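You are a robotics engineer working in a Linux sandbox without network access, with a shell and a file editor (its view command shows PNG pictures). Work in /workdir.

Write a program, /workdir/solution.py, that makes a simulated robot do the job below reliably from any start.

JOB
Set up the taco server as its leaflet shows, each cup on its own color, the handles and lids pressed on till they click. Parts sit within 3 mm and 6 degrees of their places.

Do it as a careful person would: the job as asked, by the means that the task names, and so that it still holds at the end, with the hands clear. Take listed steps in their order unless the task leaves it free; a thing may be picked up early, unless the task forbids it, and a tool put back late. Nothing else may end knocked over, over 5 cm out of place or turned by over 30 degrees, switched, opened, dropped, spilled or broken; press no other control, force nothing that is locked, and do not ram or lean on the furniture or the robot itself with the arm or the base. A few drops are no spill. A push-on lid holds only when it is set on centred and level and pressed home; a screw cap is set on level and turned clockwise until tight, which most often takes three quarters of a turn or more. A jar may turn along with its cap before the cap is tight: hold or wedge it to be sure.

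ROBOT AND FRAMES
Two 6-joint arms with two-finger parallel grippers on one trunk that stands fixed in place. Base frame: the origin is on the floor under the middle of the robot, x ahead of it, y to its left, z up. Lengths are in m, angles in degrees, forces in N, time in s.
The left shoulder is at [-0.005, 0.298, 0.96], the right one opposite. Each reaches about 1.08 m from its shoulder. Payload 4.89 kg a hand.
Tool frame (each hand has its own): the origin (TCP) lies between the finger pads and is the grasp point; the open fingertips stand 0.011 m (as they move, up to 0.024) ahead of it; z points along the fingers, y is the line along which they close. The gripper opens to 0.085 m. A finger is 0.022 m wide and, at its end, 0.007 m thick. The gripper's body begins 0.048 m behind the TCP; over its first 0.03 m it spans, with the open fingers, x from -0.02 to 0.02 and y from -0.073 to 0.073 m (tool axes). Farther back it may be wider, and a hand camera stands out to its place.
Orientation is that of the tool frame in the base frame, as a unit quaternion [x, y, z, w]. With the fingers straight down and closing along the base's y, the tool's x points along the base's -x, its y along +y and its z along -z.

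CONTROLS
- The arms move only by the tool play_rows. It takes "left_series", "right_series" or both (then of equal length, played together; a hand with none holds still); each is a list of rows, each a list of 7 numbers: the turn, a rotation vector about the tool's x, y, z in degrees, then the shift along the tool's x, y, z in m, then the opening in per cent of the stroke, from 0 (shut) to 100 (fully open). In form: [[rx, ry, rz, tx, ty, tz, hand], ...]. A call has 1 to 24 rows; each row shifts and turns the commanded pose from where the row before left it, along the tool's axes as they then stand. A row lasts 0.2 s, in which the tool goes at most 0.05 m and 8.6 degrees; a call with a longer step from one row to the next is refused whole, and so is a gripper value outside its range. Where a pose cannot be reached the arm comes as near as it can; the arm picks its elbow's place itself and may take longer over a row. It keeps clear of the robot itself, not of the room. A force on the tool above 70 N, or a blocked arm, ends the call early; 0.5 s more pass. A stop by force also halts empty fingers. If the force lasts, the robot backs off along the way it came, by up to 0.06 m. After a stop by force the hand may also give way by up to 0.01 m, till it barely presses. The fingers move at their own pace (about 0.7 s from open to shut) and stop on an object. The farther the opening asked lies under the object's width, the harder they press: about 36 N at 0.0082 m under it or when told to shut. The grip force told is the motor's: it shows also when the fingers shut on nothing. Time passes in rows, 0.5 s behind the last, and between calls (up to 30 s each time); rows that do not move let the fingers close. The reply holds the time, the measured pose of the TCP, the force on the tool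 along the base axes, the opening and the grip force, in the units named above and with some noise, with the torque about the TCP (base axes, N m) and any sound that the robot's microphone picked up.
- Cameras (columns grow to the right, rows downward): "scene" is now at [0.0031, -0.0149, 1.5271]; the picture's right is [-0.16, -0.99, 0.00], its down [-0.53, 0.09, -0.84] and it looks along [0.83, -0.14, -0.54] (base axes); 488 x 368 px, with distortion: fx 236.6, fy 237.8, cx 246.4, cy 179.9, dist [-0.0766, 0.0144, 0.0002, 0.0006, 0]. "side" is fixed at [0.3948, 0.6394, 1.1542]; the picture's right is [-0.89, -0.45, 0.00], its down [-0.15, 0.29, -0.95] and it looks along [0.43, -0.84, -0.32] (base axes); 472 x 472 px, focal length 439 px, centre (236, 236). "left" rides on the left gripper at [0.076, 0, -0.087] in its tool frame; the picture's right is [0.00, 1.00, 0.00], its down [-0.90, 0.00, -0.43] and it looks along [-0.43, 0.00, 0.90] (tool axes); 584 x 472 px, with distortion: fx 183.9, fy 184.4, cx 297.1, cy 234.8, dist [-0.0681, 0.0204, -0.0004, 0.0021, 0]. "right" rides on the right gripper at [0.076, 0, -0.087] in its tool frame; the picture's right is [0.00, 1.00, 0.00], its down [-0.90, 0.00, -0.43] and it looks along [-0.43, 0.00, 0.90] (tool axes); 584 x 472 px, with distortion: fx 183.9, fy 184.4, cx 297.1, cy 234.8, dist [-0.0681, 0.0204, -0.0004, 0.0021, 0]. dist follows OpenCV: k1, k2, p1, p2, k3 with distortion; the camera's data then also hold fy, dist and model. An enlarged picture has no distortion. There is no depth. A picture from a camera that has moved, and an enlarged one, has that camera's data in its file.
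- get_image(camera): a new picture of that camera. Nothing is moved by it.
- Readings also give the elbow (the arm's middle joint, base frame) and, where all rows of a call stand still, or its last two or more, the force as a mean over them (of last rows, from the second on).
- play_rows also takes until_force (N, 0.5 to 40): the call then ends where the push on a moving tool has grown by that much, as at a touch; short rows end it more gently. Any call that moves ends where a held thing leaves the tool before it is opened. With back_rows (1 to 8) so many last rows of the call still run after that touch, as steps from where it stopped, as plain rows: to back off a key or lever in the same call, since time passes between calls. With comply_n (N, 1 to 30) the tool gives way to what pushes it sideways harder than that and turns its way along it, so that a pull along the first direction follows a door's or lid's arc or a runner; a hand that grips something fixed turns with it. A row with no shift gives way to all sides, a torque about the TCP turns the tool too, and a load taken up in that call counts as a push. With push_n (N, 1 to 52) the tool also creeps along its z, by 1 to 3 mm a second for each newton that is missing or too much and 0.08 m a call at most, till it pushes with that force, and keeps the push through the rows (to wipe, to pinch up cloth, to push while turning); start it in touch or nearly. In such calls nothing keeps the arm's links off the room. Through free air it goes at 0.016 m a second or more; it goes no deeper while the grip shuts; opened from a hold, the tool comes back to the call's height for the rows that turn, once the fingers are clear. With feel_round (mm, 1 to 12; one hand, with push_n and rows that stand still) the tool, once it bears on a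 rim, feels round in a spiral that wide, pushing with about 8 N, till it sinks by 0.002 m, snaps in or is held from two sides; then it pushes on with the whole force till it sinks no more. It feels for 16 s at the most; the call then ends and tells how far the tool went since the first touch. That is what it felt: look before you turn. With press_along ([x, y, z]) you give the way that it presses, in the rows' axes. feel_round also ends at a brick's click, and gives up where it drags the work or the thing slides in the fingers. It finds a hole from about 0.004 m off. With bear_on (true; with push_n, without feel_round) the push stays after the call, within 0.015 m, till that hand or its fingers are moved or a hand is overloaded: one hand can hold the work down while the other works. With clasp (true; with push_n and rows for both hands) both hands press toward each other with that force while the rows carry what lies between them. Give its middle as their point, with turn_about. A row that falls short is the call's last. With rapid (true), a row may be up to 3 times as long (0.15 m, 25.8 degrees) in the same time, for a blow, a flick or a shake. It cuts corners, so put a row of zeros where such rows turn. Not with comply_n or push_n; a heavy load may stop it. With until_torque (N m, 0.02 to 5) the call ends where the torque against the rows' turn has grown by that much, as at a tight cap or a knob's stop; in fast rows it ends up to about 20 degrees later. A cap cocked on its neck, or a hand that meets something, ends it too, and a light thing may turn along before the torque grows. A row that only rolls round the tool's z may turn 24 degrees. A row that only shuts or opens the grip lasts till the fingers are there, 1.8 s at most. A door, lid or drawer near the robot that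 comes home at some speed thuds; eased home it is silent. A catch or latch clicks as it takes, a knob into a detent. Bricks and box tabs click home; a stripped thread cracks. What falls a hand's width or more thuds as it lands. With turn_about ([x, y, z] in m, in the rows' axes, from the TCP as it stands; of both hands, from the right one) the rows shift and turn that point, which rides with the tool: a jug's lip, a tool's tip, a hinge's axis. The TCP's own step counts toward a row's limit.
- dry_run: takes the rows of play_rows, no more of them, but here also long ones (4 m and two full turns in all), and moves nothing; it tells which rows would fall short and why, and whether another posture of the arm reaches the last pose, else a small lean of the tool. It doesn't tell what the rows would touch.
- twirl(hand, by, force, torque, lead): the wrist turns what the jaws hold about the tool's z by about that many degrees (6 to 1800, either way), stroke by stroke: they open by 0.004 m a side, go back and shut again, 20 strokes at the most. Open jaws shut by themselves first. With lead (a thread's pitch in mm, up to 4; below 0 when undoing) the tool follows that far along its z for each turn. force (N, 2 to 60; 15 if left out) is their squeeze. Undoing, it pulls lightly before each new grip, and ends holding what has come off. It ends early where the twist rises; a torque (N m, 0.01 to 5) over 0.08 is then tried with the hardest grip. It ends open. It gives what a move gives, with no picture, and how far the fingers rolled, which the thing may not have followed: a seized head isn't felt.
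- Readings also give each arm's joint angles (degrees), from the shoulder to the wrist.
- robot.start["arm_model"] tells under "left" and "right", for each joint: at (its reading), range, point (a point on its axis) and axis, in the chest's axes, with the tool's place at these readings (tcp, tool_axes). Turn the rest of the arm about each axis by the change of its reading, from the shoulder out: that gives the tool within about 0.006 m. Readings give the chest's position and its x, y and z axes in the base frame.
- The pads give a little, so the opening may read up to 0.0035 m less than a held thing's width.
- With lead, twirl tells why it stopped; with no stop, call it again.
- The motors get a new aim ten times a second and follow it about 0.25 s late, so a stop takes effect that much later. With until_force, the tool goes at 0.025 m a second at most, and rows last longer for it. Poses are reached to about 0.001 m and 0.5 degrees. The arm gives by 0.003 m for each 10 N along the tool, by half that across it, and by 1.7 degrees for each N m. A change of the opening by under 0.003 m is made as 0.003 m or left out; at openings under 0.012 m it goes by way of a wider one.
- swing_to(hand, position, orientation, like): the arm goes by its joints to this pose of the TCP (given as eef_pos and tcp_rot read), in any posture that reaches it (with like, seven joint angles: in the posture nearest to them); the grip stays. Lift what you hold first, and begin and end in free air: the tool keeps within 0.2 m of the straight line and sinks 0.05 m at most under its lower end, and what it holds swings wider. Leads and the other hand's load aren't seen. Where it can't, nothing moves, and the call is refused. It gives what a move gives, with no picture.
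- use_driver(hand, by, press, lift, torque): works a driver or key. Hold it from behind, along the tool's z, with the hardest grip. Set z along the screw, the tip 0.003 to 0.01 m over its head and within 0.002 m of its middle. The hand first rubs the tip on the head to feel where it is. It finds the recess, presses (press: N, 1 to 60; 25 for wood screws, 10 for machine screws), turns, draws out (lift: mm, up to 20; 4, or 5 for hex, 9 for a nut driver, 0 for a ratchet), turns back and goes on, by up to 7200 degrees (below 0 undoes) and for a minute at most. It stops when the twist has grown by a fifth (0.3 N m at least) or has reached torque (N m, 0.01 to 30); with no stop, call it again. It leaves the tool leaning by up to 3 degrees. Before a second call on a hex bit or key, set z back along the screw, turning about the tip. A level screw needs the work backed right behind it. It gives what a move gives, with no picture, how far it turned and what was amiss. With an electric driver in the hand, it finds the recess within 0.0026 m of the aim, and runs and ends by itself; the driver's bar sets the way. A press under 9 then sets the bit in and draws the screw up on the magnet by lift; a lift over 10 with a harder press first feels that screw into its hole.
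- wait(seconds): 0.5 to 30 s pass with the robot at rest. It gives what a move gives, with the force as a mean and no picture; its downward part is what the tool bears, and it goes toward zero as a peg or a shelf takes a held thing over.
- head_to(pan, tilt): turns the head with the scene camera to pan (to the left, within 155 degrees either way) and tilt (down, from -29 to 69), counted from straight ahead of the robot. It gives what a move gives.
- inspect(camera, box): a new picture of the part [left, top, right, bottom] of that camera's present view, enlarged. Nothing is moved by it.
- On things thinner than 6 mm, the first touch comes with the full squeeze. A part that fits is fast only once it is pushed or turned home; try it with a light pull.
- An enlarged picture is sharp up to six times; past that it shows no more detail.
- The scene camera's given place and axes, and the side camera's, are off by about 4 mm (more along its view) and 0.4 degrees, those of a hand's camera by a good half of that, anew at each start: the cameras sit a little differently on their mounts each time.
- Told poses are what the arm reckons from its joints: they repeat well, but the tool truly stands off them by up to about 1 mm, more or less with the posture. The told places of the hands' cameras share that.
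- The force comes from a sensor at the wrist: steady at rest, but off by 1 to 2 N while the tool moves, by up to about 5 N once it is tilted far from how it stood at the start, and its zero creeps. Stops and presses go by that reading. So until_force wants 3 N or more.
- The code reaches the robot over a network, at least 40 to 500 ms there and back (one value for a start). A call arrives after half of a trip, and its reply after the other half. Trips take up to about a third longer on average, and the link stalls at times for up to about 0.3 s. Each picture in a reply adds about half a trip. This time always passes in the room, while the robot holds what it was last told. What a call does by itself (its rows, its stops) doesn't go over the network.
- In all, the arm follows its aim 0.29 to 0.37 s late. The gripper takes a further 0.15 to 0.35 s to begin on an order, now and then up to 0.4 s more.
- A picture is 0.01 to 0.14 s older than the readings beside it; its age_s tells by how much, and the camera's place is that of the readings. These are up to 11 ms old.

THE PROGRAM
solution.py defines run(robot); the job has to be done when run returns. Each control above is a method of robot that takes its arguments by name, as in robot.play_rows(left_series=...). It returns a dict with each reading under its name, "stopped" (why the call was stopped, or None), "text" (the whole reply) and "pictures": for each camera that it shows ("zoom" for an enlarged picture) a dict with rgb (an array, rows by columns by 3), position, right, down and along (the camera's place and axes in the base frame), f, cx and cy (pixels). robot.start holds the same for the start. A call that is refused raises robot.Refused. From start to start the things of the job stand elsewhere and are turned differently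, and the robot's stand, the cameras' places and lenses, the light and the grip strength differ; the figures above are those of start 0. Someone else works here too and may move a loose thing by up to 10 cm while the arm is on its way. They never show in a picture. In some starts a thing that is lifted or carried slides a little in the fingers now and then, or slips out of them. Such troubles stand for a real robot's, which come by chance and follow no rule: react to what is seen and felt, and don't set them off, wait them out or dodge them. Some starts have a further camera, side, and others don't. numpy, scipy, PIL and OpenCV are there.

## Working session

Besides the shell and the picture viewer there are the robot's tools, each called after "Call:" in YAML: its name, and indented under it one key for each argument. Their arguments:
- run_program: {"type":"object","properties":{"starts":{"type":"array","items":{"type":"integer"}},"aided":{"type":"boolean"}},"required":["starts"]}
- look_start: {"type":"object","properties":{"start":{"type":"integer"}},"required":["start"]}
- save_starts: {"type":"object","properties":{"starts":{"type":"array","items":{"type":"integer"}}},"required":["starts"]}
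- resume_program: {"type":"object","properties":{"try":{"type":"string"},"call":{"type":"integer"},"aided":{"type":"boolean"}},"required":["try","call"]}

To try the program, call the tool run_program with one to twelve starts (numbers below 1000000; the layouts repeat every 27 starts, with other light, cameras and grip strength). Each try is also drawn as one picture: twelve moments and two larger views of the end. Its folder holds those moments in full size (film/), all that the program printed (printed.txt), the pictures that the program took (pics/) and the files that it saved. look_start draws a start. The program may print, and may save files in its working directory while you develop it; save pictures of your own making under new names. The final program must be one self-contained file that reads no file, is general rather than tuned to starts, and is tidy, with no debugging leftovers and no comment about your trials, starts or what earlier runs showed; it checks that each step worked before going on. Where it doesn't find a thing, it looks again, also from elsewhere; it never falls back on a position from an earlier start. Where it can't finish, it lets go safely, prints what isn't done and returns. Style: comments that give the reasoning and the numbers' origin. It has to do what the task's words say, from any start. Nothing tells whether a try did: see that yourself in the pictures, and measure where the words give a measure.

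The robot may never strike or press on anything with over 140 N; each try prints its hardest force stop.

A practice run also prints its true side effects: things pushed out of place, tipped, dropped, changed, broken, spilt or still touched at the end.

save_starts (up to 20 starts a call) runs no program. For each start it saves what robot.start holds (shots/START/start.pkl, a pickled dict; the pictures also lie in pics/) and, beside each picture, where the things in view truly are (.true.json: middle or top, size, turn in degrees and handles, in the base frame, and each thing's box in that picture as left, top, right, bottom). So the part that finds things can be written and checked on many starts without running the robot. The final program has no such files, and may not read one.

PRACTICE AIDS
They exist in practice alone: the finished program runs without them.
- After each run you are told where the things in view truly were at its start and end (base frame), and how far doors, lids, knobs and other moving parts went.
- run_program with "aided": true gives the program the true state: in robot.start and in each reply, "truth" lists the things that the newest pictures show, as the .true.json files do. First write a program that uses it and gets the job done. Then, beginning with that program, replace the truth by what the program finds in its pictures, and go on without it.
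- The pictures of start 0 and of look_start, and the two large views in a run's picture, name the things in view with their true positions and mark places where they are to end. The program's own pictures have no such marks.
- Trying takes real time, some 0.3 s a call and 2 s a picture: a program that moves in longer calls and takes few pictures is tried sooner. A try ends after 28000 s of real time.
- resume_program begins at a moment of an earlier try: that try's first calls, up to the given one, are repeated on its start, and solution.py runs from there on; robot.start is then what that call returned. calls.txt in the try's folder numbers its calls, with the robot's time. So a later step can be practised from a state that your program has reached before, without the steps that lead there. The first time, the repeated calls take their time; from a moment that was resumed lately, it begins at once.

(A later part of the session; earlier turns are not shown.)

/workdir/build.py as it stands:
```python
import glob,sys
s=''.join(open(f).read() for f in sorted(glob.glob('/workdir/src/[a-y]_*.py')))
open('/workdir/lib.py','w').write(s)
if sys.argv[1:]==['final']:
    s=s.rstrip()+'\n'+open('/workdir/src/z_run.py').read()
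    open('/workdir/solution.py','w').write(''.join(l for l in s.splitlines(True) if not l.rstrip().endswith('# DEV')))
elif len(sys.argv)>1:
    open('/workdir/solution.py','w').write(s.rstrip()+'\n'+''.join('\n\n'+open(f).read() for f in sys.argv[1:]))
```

```bash
cd /workdir && cat src/g_survey.py src/h_grips.py
```

```text
# --------------------------------------------------------------------------
# Looking over the table
# --------------------------------------------------------------------------

# Large parts come first: each one that is found hides false matches of the smaller ones.
KIT = {BOARD: 1, DIVIDER: 4, SHELL: 3, SPOON: 3, **dict.fromkeys(CUPS.values(), 1),
       ROD: 1, HANDLE: 2, LID: 3}
# From here neither arm hides the table from the head's camera.
PARKED = {'right': (0.32, -0.5, 1.0), 'left': (0.45, 0.5, 1.05)}


class Survey:
    """Keeps the room's model up to date."""

    def __init__(self, room):
        self.room, self.rig = room, room.rig
        self.stale = True  # is a new look over the table due?
        self.mirages = []  # (shape, place) of sightings that a close look did not bear out
        self.missed = set()  # the shapes of which a part went missing: it may have tumbled

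    def park(self, arm):
        if norm(place_of(arm.pose) - PARKED[arm.side]) > 0.02:
            self.room.travel(arm, shift(PARKED[arm.side]) @ DOWN)

    def begin(self):
        """Find the table, the leaflets and the base, and true up the cameras on the base."""
        room, head = self.room, self.rig.head
        for arm in self.rig.arms[::-1]:
            arm.move(shift(PARKED[arm.side]) @ DOWN, ROW_SHIFT)
        for y in (-0.3, 0.0, -0.6, 0.3):
            self.rig.face(np.array([0.8, y, room.height]))
            wide = head.view(lattice((0.5, 1.4), (y - 0.8, y + 0.8), [room.height]))
            room.find_edges(wide)
            guesses = candidates(BASE, BASE.rests, [wide], room.cells[room.top], (), 6 * MM)
            if any(self.seek_base(place_of(guess)) for guess in distinct(guesses, BASE, 2)):
                break
        else:
            raise Setback('the base is not in sight')
        self.note_leaflets(wide)
        self.measure_base(self.rig.arms[0])
        self.true_up(head)
        wide.pose = wide.pose @ head.error
        room.find_edges(wide)
        self.note_leaflets(wide)
        self.measure_front(self.rig.arms[0])

    def measure_front(self, arm):
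        """Measure the table's front edge from above: the head takes its face for more table."""
        room = self.room
        edge = room.front @ shift(carry(inv(room.front), room.base.middle) * Y + 0.01 * X)
        room.travel(arm, room.lookout(arm, carry(edge, 0.08 * X), 0.3))
        view = arm.camera.view(carry(edge, EDGE.bounds))
        edge = home_in(EDGE, edge[None], [view], (0.01, 0, 0, 0, 0, 0.5))
        fit = Fit(EDGE, edge, [view], (0.01, 1e-5, 1e-5, 1e-3, 1e-3, 1))
        if fit.score > 0.5:
            room.put_front(place_of(fit.pose), swing(fit.pose, X))

    def note_leaflets(self, view):
        room = self.room
        fits = find(LEAFLET, [view], room.cells[room.top], 2)[:2]
        room.parts = [room.base] + [Part(LEAFLET, fit.pose) for fit in fits]

    def seek_base(self, near):
        """Look for the base with the head's camera, round a place."""
        room = self.room
        view = self.rig.head.view(near + lattice((-0.2, 0.2), (-0.27, 0.27), [0]))
        places = room.cells[room.top & (norm(room.cells - near) < 0.15)]
        fits = find(room.landmark, [view], places, 1, hints=[room.base.pose] if room.base else ())
        if not fits or fits[0].score < 0.3:
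            return False
        x, y, _ = place_of(fits[0].pose)
        level = shift((x, y, room.height)) @ turn(Z, heading(swing(fits[0].pose, X))) @ BASE.rests[0]
        room.base = room.base or Part(BASE, level)
        room.put_base(level)
        return True

    def measure_base(self, arm):
        """Measure how the hand's camera sits, and with it the base and the table's height."""
        room, views = self.room, []
        for spin, lean in ((0, (0, -25)), (0, (0, 0)), (150, (15, 0)), (-150, (-15, 0))):
            toward = swing(turn(np.r_[lean, 0]), -Z)
            room.travel(arm, room.lookout(arm, room.base.middle, 0.25, toward, (spin,)))
            views.append(arm.camera.view(room.base.surround(0.015)))
        pose = home_in(BASE, room.base.pose[None], views, (0.01, 0.01, 0.01, 0, 0, 1))
        arm.camera.error, pose = mount_error(views, pose)
        arm.camera.trued = True
        room.put_base(pose)
        room.height = pose[2, 3] - BASE_THICK * MM

    def true_up(self, camera):
        """Measure how a camera sits, from one view of the base, whose pose is known."""
        room = self.room
        if camera.arm:
            room.travel(camera.arm, room.lookout(camera.arm, room.base.middle, 0.3))
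        view = camera.view(room.base.surround(0.02))
        told = view.pose
        camera.trued = self.align(view, (4 * MM, 4 * MM, 8 * MM, 0.4, 0.4, 0.4))
        camera.error = inv(told) @ view.pose

    def align(self, view, slack):
        """Correct the pose of a view so that it shows the base where it is."""
        shape, base = self.room.landmark, self.room.base.pose
        screens = self.room.screens(but=self.room.base)
        seen = home_in(shape, base[None], [view], (*[2 * slack[0]] * 3, 0, 0, slack[5]))
        fit = Fit(shape, seen, [view], slack, view.pose, screens=screens, expected=base)
        if fit.score > 0.4:
            view.pose = base @ inv(fit.pose) @ view.pose
        return fit.score > 0.4

    def views_on_base(self, arm, points):
        """Views of some points from a hand and from the head, with the base measured anew."""
        room = self.room
        near, far = arm.camera.view(points), self.rig.head.view(points)
        fit = best_fit(room.landmark, room.base.pose, [near], (4 * MM, 4 * MM, 0, 0, 0, 1),
                       (1 * MM, 1 * MM, 0.5 * MM, 0.05, 0.05, 0.2), room.screens(but=room.base),
                       shift(points.mean(0)))
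        if fit.score < 0.4:
            raise Lost('the base is not where it was')
        room.put_base(fit.pose)
        return [near, far] if self.align(far, (1 * MM, 1 * MM, 1e-5, 1e-3, 1e-3, 0.05)) else [near]

    def take_stock(self, stagger=0.0):
        """Find all loose parts, in views from the head and from above. They lie round the base."""
        room, arm = self.room, self.rig.arms[0]
        for each in self.rig.arms:
            self.park(each)
        if len(room.parts) > 3:
            self.seek_base(room.base.middle)
        cells = room.cells[room.top]
        front, right = cells.min(0)[:2]
        bounds = np.linspace(right, room.base.middle[1] + 0.55 + abs(stagger), 5)
        tiles = [lattice(front + np.array(xs), ys, (room.height, room.height + 0.06))
                 for i, ys in enumerate(zip(bounds - 0.02, bounds[1:] + 0.02))
                 for xs in ((0, 0.32), (0.27, 0.59))[::(-1) ** i]]
        views = [self.rig.head.view(tile) for tile in tiles]
        for tile in tiles:
            middle = tile.mean(0)
            room.travel(arm, room.lookout(arm, middle + (stagger, stagger, 0), 0.3))
            views.append(arm.camera.view(middle + lattice((-0.16, 0.16), (-0.18, 0.18), [0])))
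        self.sort_out(views)
        self.stale = False

    def sort_out(self, views):
        room, hints = self.room, {}
        room.parts = [part for part in room.parts
                      if part.seated or part.astray or part.shape in (BASE, LEAFLET)]
        fresh = room.parts
        on_base = room.distance_from([room.base]) < 6 * MM
        places = room.cells + Z * BASE_THICK * MM * on_base[..., None]
        for shape, count in KIT.items():
            for view in views:
                view.block([(part.pose, part.shape.solids) for part in fresh])
            count -= sum(part.shape is shape for part in room.parts)
            possible = room.top & (~on_base | (shape in self.missed))
            fits = count and find(shape, views, places[possible], count, room.screens(),
                                  hints.get(shape, ()), shape in self.missed)
            fresh = [Part(shape, fit.pose) for fit in sorted(fits or (), key=self.doubt)[:count]]
            room.parts = room.parts + fresh
            if shape is BOARD and fresh:
                hints = {shape: fresh[0].pose @ poses for shape, poses in ON_THE_BOARD.items()}
        room.find_clutter(views)

    def views_round(self, points, distance, sides):
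        """Views of some points from the head, and from the right hand on so many sides."""
        room, arm, views = self.room, self.rig.arms[0], []
        self.park(self.rig.other(arm))
        for toward in unit(circle(-Z, 0.5, sides)[1:]):
            room.travel(arm, room.lookout(arm, points.mean(0), distance, toward))
            views.append(arm.camera.view(points))
        views.append(self.rig.head.view(points))
        for view in views:
            view.block(room.screens())
        return views

    def trace(self, part):
        """Find out how a part lies that has fallen, looking ever farther round where it fell."""
        room, shape, last, near = self.room, part.shape, part.pose, part.middle * (1, 1, 0)
        room.parts.remove(part)
        self.missed.add(shape)
        screens = room.screens()
        # It may have dropped into a hole of the base or of the board, but it is none of its fellows.
        fellow = [shape.bounds + [[-4 * MM], [4 * MM]]]
        solids = [(other.pose, fellow if other.shape is shape else other.shape.solids)
                  for other in room.parts if other.shape not in (BASE, BOARD)]
        for scatter in (0.03, 0.05, 0.08):
            wide = 0.05 + 3 * scatter
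            views = self.views_round(near + lattice((-wide, wide), (-wide, wide), [room.height + 0.02]),
                                     0.25, 5)
            fits = find_anyhow(shape, views, last, room.height, scatter, screens, solids)
            if fits:
                part.pose = min(fits, key=self.doubt).pose
                fit = free_fit(shape, part.pose, self.views_round(part.surround(0.01), 0.22, 3), screens)
                if fit.score > 0.3:
                    part.pose = fit.pose
                    room.parts.append(part)
                    return
                self.mirages.append((shape, part.middle))
        raise Lost(f'the fallen {shape.name} is not in sight')

    def miss(self, part):
        """Note that a part is not as it was seen. If that happens again, it may be leaning there."""
        part.astray |= part.shape in self.missed
        self.missed.add(part.shape)
        self.mirages.append((part.shape, part.middle))

    def doubt(self, fit):
        middle = carry(fit.pose, fit.shape.middle)
        failures = sum(shape is fit.shape and norm(place - middle) < 0.015 for shape, place in self.mirages)
        return -fit.score * 0.5 ** failures


# --------------------------------------------------------------------------
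# Ways to hold the parts, and the choice among them
# --------------------------------------------------------------------------

# The tool's pose in the part's frame, the part's width there, and how much it is to be avoided.
Grip = namedtuple('Grip', 'pose width cost')
# One arm takes a part with one grip and brings it to the goal, a pose of the part.
Transfer = namedtuple('Transfer', 'arm grip goal cost')
STAND_OFF = 0.05  # the hand comes and goes along its fingers, from this far off
LIFT = 0.025      # enough to draw any part out of its holder
TILTS = span(45, 7.5)


def pinches(point, across, inward, width, bite, tilts=TILTS, cost=0):
    """Grips that close along across on a point, and reach past it by bite along inward (mm).

    The hand may tilt about the line of closing; the point then lies toward the pads' corner.
    """
    for tilt, spin in itertools.product(tilts, (1, -1)):
        along = swing(turn(across, tilt), inward)
        to_corner = -np.sign(tilt) * np.cross(across, along)
        aside = min(abs(tilt) / 45, 1) * max(PAD_HALF_WIDTH - 0.7 * bite * MM, 0)
        behind = (bite * MM - (PAD_HALF_WIDTH - aside) * (to_corner @ inward)) / (along @ inward)
        tcp = np.multiply(point, MM) - aside * to_corner + (behind - tip_ahead(width * MM)) * along
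        yield Grip(frame(tcp, spin * np.cross(across, along), spin * across, along),
                   width * MM, cost + abs(tilt) ** 2 / 50)


def between_pads(body, tip, inset=0.0):
    """Those of some points that lie between pads which reach to tip, all in the tool's axes."""
    return body[(np.abs(body[:, 0] - tip[0]) < PAD_HALF_WIDTH - inset) & (body[:, 2] < tip[2] - inset)]


def grip_on(body, tip):
    """The middle and the width of what such pads pinch, and how far from opposite they bear on it.

    Gives nothing if they would only meet a slope.
    """
    points, core = between_pads(body, tip), between_pads(body, tip, 2.5 * MM)
    if len(core) < 4 or np.ptp(core[:, 1]) < max(np.ptp(points[:, 1]) - 1.2 * MM, 3 * MM):
        return None
    low, high = points[:, 1].min(), points[:, 1].max()
    one, other = points[points[:, 1] < low + 0.7 * MM], points[points[:, 1] > high - 0.7 * MM]
    askew = np.maximum(one.min(0) - other.max(0), other.min(0) - one.max(0)).clip(0)[::2]
    return (low + high) / 2, high - low, norm(askew) / (high - low)


def divider_grips():
    for y, bite in lattice((0, -45, 45), (18, 13, 8)):
        yield from pinches((0, y, 42), X, -Z, 6, bite, cost=abs(y) + 6 * (18 - bite))


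def rod_grips():
    """The rod is held close to its knob. On the board only the pads' corners fit in there."""
    for roll in (0, 7.5):
        _, across, up = turn(X, roll)[:3, :3].T
        yield from pinches((-15.5, 0, 0), across, -up, 6, 3.8, (0, -36, -45))


def handle_grips():
    bar, both_legs = (0, 0, HANDLE_BAR), 2 * HANDLE_LEG + 9.8
    for roll in TILTS:
        across, _, up = turn(Y, roll)[:3, :3].T
        yield from pinches(bar, across, -up, 9.8, 9, TILTS[::2], roll ** 2 / 50)
    yield from pinches((0, 0, 22), Y, -Z, both_legs, 14, cost=15)
    # A lying handle is taken aslant by its legs, so that a quarter turn stands it up.
    # A steeper grip only serves to lay it down where there is more room.
    for flip in HANDLE.alike:
        down = -(HANDLE.rests[-1] @ flip)[2, :3]
        tilts = np.r_[TILTS, np.sign(down[0]) * np.array([51, 57])]
        yield from pinches((0, 0, 17), Y, down, both_legs, 5, tilts)
        for y in (0, -12, 12):
            yield from pinches((0, y, HANDLE_BAR), np.cross(down, Y), down, 9.8, 4, cost=20 + abs(y))
        for side in (1, -1):
            yield from pinches((0, side * HANDLE_LEG, 17), Y, down, 9.8, 5, tilts, 50)
            yield from pinches((0, side * 27.5, 29.5), unit(np.cross(down, (0, side, -1))), down,
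                               13, 4.5, (-50, -40, -30, 30, 40, 50), 80)  # across the bend


def cup_grips():
    """The cup is widest in its top 10 mm. Taken from below, it can be turned onto its side."""
    yield from pinches((0, 0, CUP_HEIGHT), Y, -Z, 54, 16, span(55, 11))
    yield from pinches((0, 0, CUP_HEIGHT - 10), Y, Z, 54, 6, (-55, -45, 45, 55))


def lid_grips():
    yield from pinches((0, 0, LID_KNOB_TOP), Y, -Z, 17.5, 11, span(55, 11))
    yield from pinches((0, 0, 2), Y, Z, 60, 8, (-62, -55, -45, 45, 55, 62))  # by the rim, to turn it over


def spoon_grips():
    yield from pinches((0, 0, 93), Y, -Z, 4.4, 24)
    for across, bite in itertools.product(swing(turn(Z, np.arange(0, 360, 15)), X), (4, 2.5)):
        yield from pinches((0, 0, 53), across, np.cross(across, Z), 8, bite, (40, 50, 58), 120 / bite)


def shell_grips():
    top = (0, 0, SHELL_HEIGHT)
    for roll in (0, 8, -8):  # less than its walls lean out by, so the pads still meet the rims
        across, _, up = turn(Y, roll)[:3, :3].T
        yield from pinches(top, across, -up, 34.3 * up[2], 11, span(60, 7.5), 10 * abs(roll))
    # Between two other shells there is room for the pads, but not for their carriers.
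    yield from pinches(top, X, -Z, 34.3, 6.5, cost=25)
    # To reach far out, the hand leans over so much that one fingertip meets a wall.
    for roll in (22, -22):
        across, _, up = turn(Y, roll)[:3, :3].T
        for grip in pinches(top, across, -up, 35, 12, span(30, 15), 150):
            y = between_pads(carry(inv(grip.pose), SHELL.body), tip_ahead(grip.width) * Z)[:, 1]
            yield Grip(grip.pose @ shift((y.min() + y.max()) / 2 * Y), np.ptp(y), grip.cost)


def round_grips(shape, grips):
    """The grips from all round a round part."""
    grips = list(grips)
    return [grip._replace(pose=spin @ grip.pose) for spin in shape.alike for grip in grips]


GRIPS = {
    DIVIDER: list(divider_grips()),
    ROD: round_grips(ROD, rod_grips()),
    HANDLE: list(handle_grips()),
    LID: round_grips(LID, lid_grips()),
    SPOON: list(spoon_grips()),
    SHELL: list(shell_grips()),
    **{cup: round_grips(cup, cup_grips()) for cup in CUPS.values()},
}


def makeshift_grips(part):
    """Grips from above on a part that lies anyhow. They do for moving it to a handier place."""
    body = carry(part.pose, part.shape.body) - part.middle
    axes = part.pose[:3, :3].T
    ways = np.vstack([axes, axes * (1, 1, 0), np.cross(axes, Z)])
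    ways = unit(ways[(norm(ways) > 0.3) & (np.abs(ways[:, 2]) < 0.7)])
    ways = ways[~np.triu(np.abs(ways @ ways.T) > 0.998, 1).any(0)]  # each of them once
    for across, tilt in itertools.product(ways, span(40, 20)):
        along = swing(turn(across, tilt), unit(across[2] * across - Z))
        axes = frame(part.middle, np.cross(across, along), across, along)
        local = body @ axes[:3, :3]
        for x in span(part.shape.radius, 8 * MM):
            under = local[np.abs(local[:, 0] - x) < PAD_HALF_WIDTH]
            for bite in np.r_[4:9, 10:32:2] * MM if len(under) else ():
                depth = under[:, 2].min() + bite
                y, width, askew = grip_on(under, (x, 0, depth)) or (0, STROKE, 1)
                if width > STROKE - 4 * MM or askew > 0.6 or (part.shape.brittle and width < 12 * MM):
                    continue  # rubber holds up to 30 degrees askew; a thin thing gets the full squeeze
                tool = shift((x, y, depth - tip_ahead(width)))
                if gap_to(np.c_[local, 0 * local[:, 0]], tool, hand_boxes(width + 3 * MM), MM) > 0:
                    cost = 100 + 150 * askew + abs(x) / MM + tilt ** 2 / 50 + 0.2 / bite
                    for spin in (0, 180):
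                        yield Grip(inv(part.pose) @ axes @ tool @ turn(Z, spin), width, cost)


class Planner:
    """Chooses the arm and the grip that bring a part to its goal."""

    # The gap left on either side of the part as the fingers pass it, and what a tight one costs.
    GAPS = ((6 * MM, 0), (4 * MM, 8), (2.5 * MM, 20), (1.5 * MM, 45))

    def __init__(self, room, part, failed_grips=()):
        self.room, self.part, self.failed_grips = room, part, failed_grips
        self.cloud = room.obstacles(but=part)
        room.map_roof()

    def opening(self, tool, width):
        """The widest opening with which the hand comes and goes there, and its cost."""
        cloud = self.cloud[norm(self.cloud[:, :3] - place_of(tool)) < 0.25]

        def clear(back, opening):
            gap = 0.7 * MM + 0.05 * back
            return self.room.clearance(tool @ shift(-back * Z), opening, cloud, gap) >= gap

        for gap, cost in self.GAPS if clear(0, width) else ():
            opening = np.clip(width + 2 * gap, 12 * MM, STROKE)  # the jaws overshoot smaller ones
            if all(clear(back, opening) for back in np.linspace(0, STAND_OFF, 4)):
                return opening, cost
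        return None, np.inf

    def strain(self, arm, tools, outward):
        """The arm's strain on its way to the tool poses and off along outward."""
        stops = np.array([tools, tools @ shift(-STAND_OFF * Z), shift(outward) @ tools])
        return np.where(self.room.allows(arm, stops), arm.posture(stops)[2], np.inf).max(0)

    def screening(self, arm, tools, point):
        """By how many millimetres, up to 20, the arm comes too near the head's sight of a point."""
        centres, radii = arm.spheres(tools)
        beside = norm(np.cross(centres - point, unit(place_of(self.room.rig.head.mount) - point)))
        return np.clip(20 - (beside - radii).min(-1) / MM, 0, 20)

    def direct(self, start, goal, outward=LIFT * Z, grips=None):
        """The best transfer from one pose to another, which is entered against outward."""
        grips, goals = grips or GRIPS[self.part.shape], goal @ np.array(self.part.shape.alike)
        poses = np.array([grip.pose for grip in grips])
        takes, leaves = start @ poses, goals @ poses[:, None]
        prices = [grip.cost + 15 * sum(np.allclose(grip.pose, other.pose, atol=5e-3)
                                       for other in self.failed_grips) for grip in grips]
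        over_goal = carry(goal, self.part.shape.middle) + outward
        # The right arm has all of the base in easy reach, and its camera is trued up already.
        costs = np.array([
            (self.strain(arm, takes, LIFT * Z) + prices)[:, None]
            + self.strain(arm, leaves, outward) + 40 * (arm.side == 'left')
            + 0.5 * self.screening(arm, shift(outward) @ leaves, over_goal)
            + 0.02 * (np.abs(arm.posture(takes)[1])[:, None] + np.abs(arm.posture(leaves)[1]))
            for arm in self.room.rig.arms])
        costs += 40 * (2 + takes[:, None, 2, 2] + leaves[..., 2, 2])  # upright is best
        best, tightness = Transfer(None, None, None, np.inf), {}
        for a, g, k in zip(*np.unravel_index(np.argsort(costs, axis=None)[:1500], costs.shape)):
            if costs[a, g, k] >= best.cost:
                break
            if g not in tightness:
                tightness[g] = self.opening(takes[g], grips[g].width)[1]
            cost = costs[a, g, k] + tightness[g]
            if cost < best.cost:
                cost += self.opening(leaves[g, k], grips[g].width)[1]
            if cost < best.cost:
                best = Transfer(self.room.rig.arms[a], grips[g], goals[k], cost)
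        return best if best.arm else None

    def roomiest(self, spots, turns, free, needed):
        """For each turn of the part and each stretch of the table, the spot with most free cells round it."""
        room, shape = self.room, self.part.shape
        others = [part for part in room.parts if part is not self.part]
        space = np.minimum(ndimage.distance_transform_edt(free) * CELL, room.distance_from(others))
        space[norm(room.cells - room.rig.arms[0].root) > 0.95] = 0
        stretches = np.floor(spots[:, 1, 3] / 0.2)
        for turned in turns:
            x, y, _ = carry(turned, shape.middle)
            poses = spots @ shift((-x, -y, -carry(turned, shape.body)[:, 2].min())) @ turned
            margins = space[room.cell_of(carry(poses, shape.wire[::3, :3]))].min(1)
            for stretch in np.unique(stretches[margins > needed]):
                yield poses[np.argmax(margins * (stretches == stretch))]

    def on_bare_table(self, rest):
        """Poses on bare table in which the part is turned as in a rest, but for its heading."""
        room = self.room
        own = room.bare & (room.cells[..., 1] < room.base.middle[1] + 0.35)  # this kit's end of the table
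        spots = shift(room.cells[::5, ::5][own[::5, ::5]])
        return self.roomiest(spots, turn(Z, np.arange(0, 360, 45)) @ rest, room.bare, 0.025)

    def over_the_edge(self, rest):
        """Poses in which the part juts out over the table's front, so that a finger gets under it."""
        room = self.room
        spots = room.front @ shift(lattice([8 * MM], span(0.8, 0.02), [0]))
        return self.roomiest(spots, turn(Z, np.arange(0, 360, 90)) @ rest, room.bare | ~room.top, 0.01)

    def staged(self, goal, outward):
        """A transfer to a place on the table from which the part gets to its goal."""
        part, shape = self.part, self.part.shape
        grips = [grip for grip in (*GRIPS[shape], *makeshift_grips(part))
                 if self.opening(part.pose @ grip.pose, grip.width)[0]]
        rests = [rest for rest in shape.rests[-1:] + shape.tumbles
                 if carry(rest, shape.body)[:, 2].min() < 2 * MM]

        def transfers(places, rests):
            found = (self.direct(part.pose, pose, grips=grips) for rest in rests for pose in places(rest))
            return sorted(filter(None, found), key=lambda transfer: transfer.cost) if grips else []

        for places in (self.on_bare_table, self.over_the_edge):
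            pairs = ((first, self.direct(first.goal, goal, outward)) for first in transfers(places, rests))
            pairs = list(itertools.islice(filter(all, pairs), 12))
            if pairs:
                return min(pairs, key=lambda pair: pair[0].cost + pair[1].cost)[0]
        # Set down in the open just as it is turned now, it will topple into a plainer pose.
        return next(iter(transfers(self.on_bare_table, rests) or transfers(self.on_bare_table, [part.pose])), None)
```

```bash
cd /workdir && cat src/i_seats.py src/j_hand.py src/k_job.py src/z_run.py
```

```text
# --------------------------------------------------------------------------
# The places on the base
# --------------------------------------------------------------------------

class Seat:
    """A part's place in the base's frame. The part goes into it by depth, against outward."""

    def __init__(self, shape, place, depth, outward=Z, short=0, snap=0):
        self.shape, self.pose = shape, shift(np.multiply(place, MM))
        self.depth, self.outward = depth * MM, outward
        self.short = short * MM  # the hand lets go this far before the end
        self.snap = snap * MM    # the last stretch, which takes a press
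        self.keeper = None       # the seat whose part holds this one in
        self.part = None
        self.clicked = self.done = False
        self.adopted = False     # was its part last found in it, rather than put there?
        self.setbacks = 0

    @property
    def locked(self):
        return self.clicked or bool(self.keeper and self.keeper.part)

    def holds(self, part, base, raised=0.0):
        """Is the part at this place, or at most so far straight over it?"""
        shape, pose = self.shape, inv(base.pose @ self.pose) @ part.pose
        angle = min(norm(six_of(pose @ alike)[3:]) for alike in shape.alike)
        if shape.round_about is not None:
            angle = np.degrees(np.arccos(min(pose[shape.round_about, shape.round_about], 1)))
        off = carry(pose, shape.middle) - shape.middle
        print('   misfit', shape.name, (off / MM).round(1), '%.1f' % angle, file=LOG)  # DEV
        # A little inside the 3 mm and 6 degrees that are asked for.
        return norm(off - np.clip(off[2], 0, raised) * Z) < 2.5 * MM and angle < 5


def seats_in_order():
    """All places, step by step as on the leaflet."""
    dividers = [Seat(DIVIDER, (x, 0, 0), 10) for x in SLOTS_X[::-1]]
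    # The knob is heavy: let go of sooner, the rod would lever a divider out of its slot.
    rod = Seat(ROD, (SLOTS_X[-1] + 3, ROD_Y, ROD_Z), ROD_SHAFT, X, short=42)
    handles = [Seat(HANDLE, (x, 0, 0), HANDLE_PIN, snap=8) for x in (-HANDLE_X, HANDLE_X)]
    cups = [Seat(CUPS[colour], (WELL_X, y, -WELL_DEPTH), WELL_DEPTH) for colour, y in WELLS_Y.items()]
    lids = [Seat(LID, (WELL_X, y, CUP_HEIGHT - WELL_DEPTH - LID_SKIRT), LID_SKIRT, snap=4)
            for y in WELLS_Y.values()]
    spoons = [Seat(SPOON, (SPOON_X, y, -SPOON_DEPTH), SPOON_DEPTH) for y in WELLS_Y.values()]
    # The middle shell comes last, so that only one has to go in beside others.
    bays = np.convolve(SLOTS_X, (0.5, 0.5), 'valid')[[0, 2, 1]]
    shells = [Seat(SHELL, (x, 0, 0), 30) for x in bays]
    for seat, keeper in (*zip(cups, lids), *itertools.product([*dividers, rod], [rod])):
        seat.keeper = keeper
    return [dividers, [rod], handles, cups, lids, spoons, shells]


# --------------------------------------------------------------------------
# Taking, placing and pressing one part
# --------------------------------------------------------------------------

class Handling:
    """One arm at work on one part."""

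    HOVER = 12 * MM  # the gap under a held part while it is measured over its place
    TOUCH, GENTLE = 6, 3.5  # newtons; the force sensor errs by up to 2 N

    def __init__(self, survey, arm, part):
        self.survey, self.room, self.arm, self.part = survey, survey.room, arm, part
        self.origin = part.pose  # where the part was taken

    def look(self, twins=(np.eye(4),)):
        """Measure the resting part from where the hand is now."""
        part = self.part
        view = self.arm.camera.view(part.surround(0.015))
        lean = 3 if part.shape in (HANDLE, SPOON, SHELL) else 0
        fits = [best_fit(part.shape, part.pose @ twin, [view], (3 * MM, 3 * MM, 0, lean, lean, 3),
                         (1 * MM, 1 * MM, 0.4 * MM, 0.3, 0.3, 0.5), self.room.screens(but=part))
                for twin in twins]
        fit = max(fits, key=lambda fit: fit.score)
        if fit.score > 0.3:
            part.pose = fit.pose
        elif not part.astray:  # else it has just been seen from all sides
            self.survey.miss(part)
            raise Lost(f'the {part.shape.name} is not where it was')

    def hover(self):
        self.room.travel(self.arm, self.room.lookout(self.arm, self.part.middle, 0.22))

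    def look_from_the_side(self):
        """Tell which end of a divider has the hole: from above it does not show."""
        arm, part = self.arm, self.part
        across = swing(part.pose, X)
        across *= np.sign(across @ (part.middle - arm.root))
        self.room.travel(arm, self.room.lookout(arm, part.middle, 0.2, unit(0.8 * across - Z)))
        self.look(part.shape.twins)

    def take(self, grip):
        arm, part, room = self.arm, self.part, self.room
        arm.opening = min(grip.width + 16 * MM, STROKE)
        room.travel(arm, part.pose @ grip.pose @ shift(-STAND_OFF * Z))
        self.look()
        tool, planner = part.pose @ grip.pose, Planner(room, part)
        opening, cost = planner.opening(tool, grip.width)
        if not np.isfinite(cost + planner.strain(arm, tool, LIFT * Z)):
            raise Setback(f'the {part.shape.name} needs another grip')
        arm.opening = opening
        arm.move(tool @ shift(-STAND_OFF * Z), settle=3)
        if arm.move(tool, until_force=10):
            arm.move(tool @ shift(-STAND_OFF * Z))
            raise Lost(f'the fingers met something on their way to the {part.shape.name}')
        arm.held, arm.hold, arm.held_width = part, inv(arm.pose) @ part.pose, grip.width
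        if part.shape.brittle:
            square_on = abs(grip.pose[0, 1]) > 0.98 and not part.astray
            arm.pinch_lightly(grip.width, (0.3 if square_on else 1.5) * MM)
        else:
            arm.jaws(max(grip.width - part.shape.squeeze, 0))
        # The pads give by up to 3.5 mm.
        if not arm.is_holding or abs(arm.width - grip.width) > 3.5 * MM:
            self.let_go()
            raise Setback(f'the jaws missed the {part.shape.name}')
        self.origin = part.pose
        if arm.nudge(LIFT * Z, 8 * MM) or not arm.is_holding:
            raise Setback(f'the {part.shape.name} did not come along')

    def sight(self, mouth, lead):
        """Measure the base round a point on it, and how the part sits in the hand."""
        arm, part, room = self.arm, self.part, self.room
        part.pose = arm.pose @ arm.hold
        views = self.survey.views_on_base(arm, np.vstack(
            [part.surround(0.01), mouth + lattice((-0.08, 0.08), (-0.08, 0.08), (0, 0.04))]))
        pads = arm.pose @ shift((tip_ahead(arm.width) - 6 * MM) * Z)
        # A part slides and turns in the plane of the pads; only a round bar can also roll in them.
        roll = 2 if part.shape is HANDLE else 0
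        fit = best_fit(part.shape, part.pose, views, (4 * MM, 0.7 * MM, 4 * MM, roll, 6, roll),
                       (0.6 * MM, 0.6 * MM, 0.6 * MM, 0.2, 0.5, 0.2), room.screens(but=part), pads, lead)
        if fit.score < 0.25 or not arm.is_holding:
            raise Setback(f'the {part.shape.name} is not seen in the hand')
        part.pose, arm.hold = fit.pose, inv(arm.pose) @ fit.pose

    def sink(self, tool, inward, near_enough):
        """Go along inward to a tool pose, feeling for the way if need be. Gives what is left to go."""
        arm, brittle = self.arm, self.part.shape.brittle
        gentle = brittle or inward[2] > -0.5  # a level push of 6 N slides the base
        arm.move(shift((not brittle) * 0.5 * MM * inward) @ tool, 3 * MM,
                 until_force=self.GENTLE if gentle else self.TOUCH)
        if place_of(tool - arm.pose) @ inward > near_enough and arm.is_holding and not gentle:
            arm.push(inward, 14, feel_round=3)
        return place_of(tool - arm.pose) @ inward

    def insert(self, seat, goal):
        """Bring the held part to its goal in the seat, by sight first and then by touch."""
        arm, base = self.arm, self.room.base
        goal, way = inv(base.pose) @ goal, seat.depth - seat.short

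        def tool(out):
            return base.pose @ shift(out * seat.outward) @ goal @ inv(arm.hold)

        self.room.travel(arm, tool(way + self.HOVER))
        # Each new try aims a little to another side.
        asides = iter(np.r_[[0 * Z], circle(0 * Z, 1.5 * MM, 4, seat.outward)[::-1]])
        for lead in (0.12, 0.03, 0.03, 0, 0, 0):  # at first the part most likely sits as it was taken
            self.sight(carry(base.pose, place_of(seat.pose) * (1, 1, 0)), lead)
            off = six_of(inv(arm.pose) @ tool(way + self.HOVER))
            if norm(off[:3]) < 5 * MM and norm(off[3:]) < 4:
                aside = shift(swing(base.pose, next(asides)))
                arm.move(aside @ tool(way + 5 * MM))
                left = self.sink(aside @ tool(0), -swing(base.pose, seat.outward),
                                 3 * MM if seat.snap else 1.5 * MM)
                print('   to go %.1f' % (left * 1e3), file=LOG)  # DEV
                if left < max(2.5 * MM, seat.snap):
                    return
            arm.move(tool(way + self.HOVER))
        raise Setback(f'the {self.part.shape.name} does not go into its place')

    def lay_down(self, goal):
        """Set the held part on the table, or back into its holder."""
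        tool = goal @ inv(self.arm.hold)
        self.room.travel(self.arm, shift(LIFT * Z) @ tool)
        self.sink(tool, -Z, 4 * MM)

    def let_go(self):
        arm, part = self.arm, self.part
        part.pose = arm.pose @ arm.hold
        opening, _ = Planner(self.room, part).opening(arm.pose, arm.held_width)
        arm.jaws(max(opening or 12 * MM, arm.width + 3 * MM))
        arm.held = None
        arm.move(arm.pose @ shift(-STAND_OFF * Z), 0.01)

    def empty(self):
        """Free the hand after a setback. Put back or fallen, the part has to be looked at anew."""
        arm = self.arm
        arm.follow([], 4)  # jaws that lost their part take a moment to shut
        if arm.is_holding:
            try:
                self.lay_down(self.origin)
            except Setback:
                arm.nudge((self.room.height - arm.pose[2, 3]) * Z, 5 * MM, until_force=self.GENTLE)
        self.let_go()
        self.part.astray = True

    def poise(self, tip, yaws):
        """Bring the shut fingertips to a point, pointing down and turned by one of the yaws."""
        arm, room = self.arm, self.room
        turns = turn(Z, heading(swing(room.base.pose, X)) + np.array(yaws))
        tools = shift(tip + tip_ahead(0) * Z) @ turns @ DOWN
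        _, roll, strain = arm.posture(tools)
        arm.opening = 0.0
        room.travel(arm, tools[np.argmin(np.where(room.allows(arm, tools), strain + abs(roll), np.inf))])

    def press(self, forces):
        """Press on the part's top with shut fingers, ever harder. Tells whether it clicked."""
        arm, part, rig = self.arm, self.part, self.room.rig
        rig.clicked = False
        self.poise(carry(part.pose, part.shape.bounds[1] * Z) + 8 * MM * Z, (0, 90, 180, 270))
        arm.nudge(-20 * MM * Z, 3 * MM, until_force=self.TOUCH)
        for force in forces:
            if not rig.clicked:
                arm.push(-Z, force, 1.6)
        arm.nudge(0.07 * Z)  # up to 25 mm of this only take the strain off the arm
        return rig.clicked

    def shove(self, seat):
        """Push the tie rod home by its knob."""
        arm, base = self.arm, self.room.base
        behind = np.array([ROD_KNOB * MM + PAD_HALF_WIDTH, 0, -7 * MM])
        outward = swing(base.pose, seat.outward)
        end = carry(base.pose @ seat.pose, behind)
        way = place_of(self.part.pose - base.pose @ seat.pose) @ outward + 8 * MM
        self.poise(end + way * outward, (0, 180))
        arm.nudge(-(way + 3 * MM) * outward, 3 * MM, until_force=self.GENTLE)
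        self.part.pose = shift(max((place_of(arm.pose) - end) @ outward, 0) * outward) @ base.pose @ seat.pose
        arm.nudge(5 * MM * outward)
        arm.nudge(STAND_OFF * Z)


# --------------------------------------------------------------------------
# The job
# --------------------------------------------------------------------------

class Job:
    PATIENCE = 10  # setbacks at one place
    PRESSES = (15, 25, 35, 45, 52)  # newtons; a push fit takes up to 45

    def __init__(self, robot):
        self.rig = Rig(robot)
        self.room = Room(self.rig)
        self.survey = Survey(self.room)
        self.steps = seats_in_order()
        self.due = []       # the seats of the steps that have been begun
        self.hand = None    # the handling that is under way
        self.upset = False  # has something gone wrong since the last look round?
        self.failed_grips = []

    def handle(self, part, arm=None):
        """Put an arm to work on a part, with the other arm out of its way."""
        arm = arm or self.rig.arms[0]
        self.survey.park(self.rig.other(arm))
        if not arm.camera.trued:
            self.survey.true_up(arm.camera)
        self.hand = Handling(self.survey, arm, part)
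        return self.hand

    def choose(self, seat, parts):
        """One of the parts, and its transfer to the seat or, failing that, to a handier place."""
        room = self.room
        goal = room.base.pose @ shift(seat.short * seat.outward) @ seat.pose
        outward = swing(room.base.pose, seat.outward) * (seat.depth - seat.short + Handling.HOVER)
        for in_the_way in (True, False):
            planners = [Planner(room, part, self.failed_grips) for part in parts
                        if in_the_way == (part.astray or room.is_on_base(part.middle))]
            plans = [(each.part, each.direct(each.part.pose, goal, outward)) for each in planners]
            plans = list(filter(all, plans))
            if plans:  # the most awkward part goes first, while there is most room on the base
                return max(plans, key=lambda plan: plan[1].cost)
            for planner in planners:
                transfer = planner.staged(goal, outward)
                if transfer:
                    return planner.part, transfer
        for part in parts:
            self.survey.miss(part)
        raise Lost(f'no {seat.shape.name} is in sight and in reach')

    def bring(self, seat):
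        """Fetch a part and put it into the seat, unless one has fallen into it."""
        room = self.room
        parts = [part for part in room.parts if part.shape is seat.shape and not part.seated]
        for part in parts:
            if not seat.adopted and part.astray and seat.holds(part, room.base, seat.snap):
                self.handle(part).hover()
                seat.adopted = True
                return part
        part, transfer = self.choose(seat, parts)
        if part.shape is DIVIDER and part.pose[2, 2] > 0.9:
            self.handle(part).look_from_the_side()
            part, transfer = self.choose(seat, [part])
        for _ in range(4):
            hand = self.handle(part, transfer.arm)
            self.failed_grips.append(transfer.grip)  # until it has proved itself
            hand.take(transfer.grip)
            last_leg = room.is_on_base(place_of(transfer.goal))
            if last_leg:
                self.rig.clicked = False
                hand.insert(seat, transfer.goal)
                seat.clicked, seat.adopted = self.rig.clicked, False
            else:
                hand.lay_down(transfer.goal)
            hand.let_go()
            self.failed_grips.pop()
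            if last_leg:
                return part
            if part.astray:
                self.survey.trace(part)
            part, transfer = self.choose(seat, [part])
        raise Setback(f'no grip serves for the {part.shape.name}')

    def is_home(self, seat, views):
        """Measure a seat's part in some views, and compare with its place."""
        part = seat.part
        fit = best_fit(part.shape, part.pose, views, (3 * MM, 3 * MM, 3 * MM, 2, 2, 2),
                       (1 * MM, 1 * MM, 0.7 * MM, 0.5, 0.5, 0.5), self.room.screens(but=part))
        if fit.seen > 15:
            if fit.score < 0.25:
                raise Setback(f'the {part.shape.name} is not in its place')
            part.pose = fit.pose
        return seat.holds(part, self.room.base)

    def check(self, seat):
        """Is the part at its place, as seen from where the hand is now?"""
        return self.is_home(seat, self.survey.views_on_base(self.hand.arm, seat.part.surround(0.05)))

    def finish(self, seat):
        """Bring a part that has entered its seat all the way home. Tells whether it is."""
        shape, hand = seat.shape, self.hand
        home = self.check(seat)
        if seat.snap:
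            home = seat.clicked = seat.clicked or hand.press(self.PRESSES)
        elif not home and shape is ROD:
            hand.shove(seat)
            home = self.check(seat)
        elif not home and shape in (DIVIDER, SPOON):
            hand.press(self.PRESSES[:1])
            home = self.check(seat)
        return home

    def install(self, seat):
        if seat.part:
            self.handle(seat.part).hover()
        else:
            seat.part = self.bring(seat)
            seat.part.seated, seat.part.astray = True, False
        seat.done = self.finish(seat)
        if not seat.done:
            raise Setback(f'the {seat.shape.name} does not sit right')

    def reopen(self, seat, reason):
        """Note a setback at a seat. A part in it is looked at from all sides, and taken out if need be."""
        print(f'Trying again: {reason}.')
        self.upset, seat.done = True, seat.clicked
        seat.setbacks += 1
        if seat.part and not seat.locked and seat.setbacks < self.PATIENCE:
            seat.part.seated, seat.part.astray = False, True
            seat.part = None

    def review(self):
        """Look whether later work has moved any part off its place."""
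        room, arm = self.room, self.handle(self.room.base).arm
        room.travel(arm, room.lookout(arm, room.base.middle, 0.28))
        views = self.survey.views_on_base(arm, room.base.surround(0.04))
        for seat in self.due:
            # What has clicked stays put, and a lid hides its cup's rim.
            if seat.done and not (seat.locked and seat.shape not in (DIVIDER, ROD)):
                try:
                    if not self.is_home(seat, views):
                        raise Setback(f'the {seat.shape.name} has shifted')
                except Setback as setback:
                    self.reopen(seat, setback)

    def look_round(self, setbacks):
        """Bring the room's model up to date after a setback."""
        for part in [part for part in self.room.parts if part.astray]:
            self.survey.trace(part)
        if self.survey.stale:
            self.survey.take_stock((0.03, -0.03, 0)[setbacks % 3])  # from other places each time
        self.upset = False
        self.review()

    def open_seats(self):
        return [seat for seat in self.due if not seat.done and seat.setbacks < self.PATIENCE]

    def assemble(self):
        self.survey.begin()
        self.survey.take_stock()
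        for step in self.steps:
            self.due += step
            while self.open_seats():
                seat = self.open_seats()[0]
                try:
                    if self.upset:
                        self.look_round(seat.setbacks)
                    else:
                        self.install(seat)
                        if not self.open_seats():
                            self.review()
                except (Setback, self.rig.robot.Refused) as setback:
                    self.survey.stale |= isinstance(setback, Lost)
                    self.reopen(seat, setback)
                    self.free_hand()
            if not all(seat.part for seat in self.due):
                raise Setback('a step cannot be finished')

    def free_hand(self):
        if self.hand and self.hand.arm.held:
            self.hand.empty()

    def withdraw(self):
        self.free_hand()
        for arm in self.rig.arms:
            self.survey.park(arm)


def run(robot):
    job = Job(robot)
    for work in (job.assemble, job.withdraw):
        try:
            work()
        except (Setback, robot.Refused) as setback:
            print(f'Stopped: {setback}.')
    missing = [seat.shape.name for step in job.steps for seat in step if not seat.done]
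    print('Not done: ' + ', '.join(missing) if missing else 'The taco server is set up.')
```

```bash
cd /workdir && python3 build.py && cat t46.py && cat dry.sh dry.py mock.py && time python3 t46.py; ls runs; df -h . | tail -1; du -sh runs
```

```text
from rec import *
job=state('026_start59','job385.pkl'); room=job.room; arm=job.rig.arms[0]; room.map_roof()
print(arm.aim, room.walls, arm.posture(arm.aim)[1:], job.rig.readings['right_joint angles'])
c,r=arm.spheres(arm.aim); print([((c-p)@n-r).min() for p,n in room.walls])
for h in (0,.05,.1,.2): print(h,room.allows(arm,shift(h*Z)@arm.aim),room.allows(arm,shift(h*Z)@arm.aim,True,.005))
part=job.hand.part
goal=room.lookout(arm,part.middle,.25,unit(circle(-Z,.5,5)[1:])[0]); print(goal, arm.posture(goal)[1])
up,over=room.raised(arm,arm.aim,1.0),room.raised(arm,goal,1.0)
for a,b in ((up,over),(up,room.eased(arm,up)),(room.eased(arm,up),room.eased(arm,over)),(room.eased(arm,over),over)):
  for lw in (0,1):
    P=between(a,b,long_way=lw); print(lw,''.join(map(str,room.allows(arm,P,True,.005)*1)),arm.posture(P)[1].round()[::4])
(timeout 500 python3 -u dry.py 010_start0 013_start{1,2,7} 014_start3 >o1.txt 2>&1 & timeout 500 python3 -u dry.py 013_start{9,11,13,17} 014_start6 >o2.txt 2>&1; wait); cat o1.txt o2.txt
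# logic and route test with a kinematic mock: perception always agrees
import rec as R, sys, time, traceback, types
from rec import *
import mock
class M(mock.Mock):
    calls=pics=0
    def play_rows(s,**k):
        s.calls+=1; r=super().play_rows(**k)
        if 'push_n' in k: r['heard']='snap'
        for a in s.arms:
            if a.held: r[a.side+'_width']=max(r[a.side+'_width'],a.held_width)
        return r
def view(s,p):
    s.rig.robot.pics+=1
    return types.SimpleNamespace(pose=np.eye(4),block=lambda *a:0,unblock=lambda:0)
Camera.view=view; Survey.align=lambda *a:True; Arm.is_holding=property(lambda s:s.held is not None)
R.best_fit=lambda shape,pose,*a,**k: types.SimpleNamespace(pose=pose,score=1,shape=shape,seen=50); R.colour_match=lambda *a:[1]
R.home_in=lambda s,p,*a,**k:p[0]; R.mount_error=lambda v,p:(np.eye(4),p)
for r in sys.argv[1:]:
    s=state(r); m=M(int(r.split('start')[1])%27%20); s.rig.robot=m; m.arms=s.rig.arms; s.rig.clicked=False; s.rig.readings.update(m.r); s.rig.arms[0].camera.trued=True; s.rig.arms[1].camera.trued=False
    for a in s.rig.arms: a.aim=a.pose; a.move(shift(PARKED[a.side])@DOWN)
    job=Job.__new__(Job); job.rig,job.room,job.survey,job.steps=s.rig,s.room,s,seats_in_order(); t=time.time()
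    job.hand=None; job.failed_grips=[]; s.stale=False; s.missed=set(); s.mirages=[]; job.due=[]; job.upset=False; m.Refused=KeyError; s.rig.clicked=False; m.log=open('/dev/null','w'); s.begin=lambda:0
    def stock(*a):
        if a: raise RuntimeError('stock')
    s.take_stock=stock
    try: job.assemble(); job.withdraw()
    except Exception: print(traceback.format_exc()[-900:]); dump((job.room.parts,[(a.aim,a.held,a.hold) for a in s.rig.arms]),'dry_fail.pkl')
    print(r,m.calls,m.pics,m.rows,'%.0fs'%(time.time()-t),flush=True)
from data import *
class Mock:
    Refused=ValueError
    def __init__(s,n=0):
        s.start=pickle.load(open(f'/workdir/shots/{n}/start.pkl','rb')); s.r={k:v for k,v in s.start.items() if k!='pictures'}; s.rows=0
    def play_rows(s,**k):
        for side in ('left','right'):
            if side+'_series' in k:
                P=shift(s.r[side+'_eef_pos']); P[:3,:3]=Rotation.from_quat(s.r[side+'_tcp_rot']).as_matrix()
                for r in k[side+'_series']:
                    assert norm(r[:3])<=8.6 and norm(r[3:6])<=.05
                    P=P@motion(np.r_[r[3:6],r[:3]]); s.r[side+'_width']=r[6]/100*STROKE; s.rows+=1
                s.r[side+'_eef_pos']=P[:3,3]; s.r[side+'_tcp_rot']=Rotation.from_matrix(P[:3,:3]).as_quat()
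        return dict(s.r,stopped=None)
[[ 0.6   0.09 -0.8   0.7 ]
 [-0.53 -0.7  -0.47 -0.7 ]
 [-0.6   0.7  -0.37  0.8 ]
 [ 0.    0.    0.    1.  ]] [(array([ 0.92, -0.82,  0.  ]), array([0., 1., 0.])), (array([ 1.28, -0.07,  0.  ]), array([-1.,  0.,  0.]))] (np.float64(-155.03056650935847), array(3.3)) [-20.0, 74.0, 0.0, 31.1, 47.4, 135.7, -155.0]
[np.float64(0.07749388981428033), np.float64(0.3287679829576599)]
0 True True
0.05 True True
0.1 True True
0.2 False False
[[-0.99 -0.03  0.14  0.77]
 [ 0.03  0.9   0.43 -0.4 ]
 [-0.14  0.43 -0.89  0.9 ]
 [ 0.    0.    0.    1.  ]] -18.26969098642627
0 000000000001111111111 [-151. -137. -120.  -95.  -59.  -18.]
1 110000011111111111111111111 [-161.  158.  110.   80.   55.   27.   -4.]
0 111111111111 [-153. -145. -134.]
1 10000000011111111111111111111111111111111 [-161.  159.  100.   68.   47.   21.  -20.  -62.  -90. -108. -124.]
0 11111111111111 [-118.  -93.  -62.  -26.]
1 11111111100111111111111111111111 [-128. -146. -170.  156.  116.   80.   46.   10.]
0 11111 [-17. -18.]
1 11111111111111111111100111111111111111111111 [ -26.  -59.  -87. -113. -139. -169.  155.  118.   82.   47.   10.]
002_start1
003_start1
004_start4
005_start4
006_start4
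007_start4
008_start31
009_start31
009_start58
009_start85
010_start0
011_start0
013_start1
013_start11
013_start13
013_start17
013_start2
013_start7
013_start9
014_start3
014_start6
015_start3
016_start3
017_start3
018_start6
020_start6
021_start3
021_start6
022_start1
022_start13
022_start2
022_start4
022_start9
023_start0
023_start1
023_start11
023_start5
023_start7
024_start112
024_start32
024_start37
024_start39
024_start44
025_start112
025_start37
025_start38
025_start39
025_start44
026_start14
026_start15
026_start16
026_start59
026_start65
027_start14
028_start14
/dev/vda        252G  7.7G   74G  10% /
6.2G	runs
real	0m0.628s
user	0m0.757s
sys	0m0.048s
```

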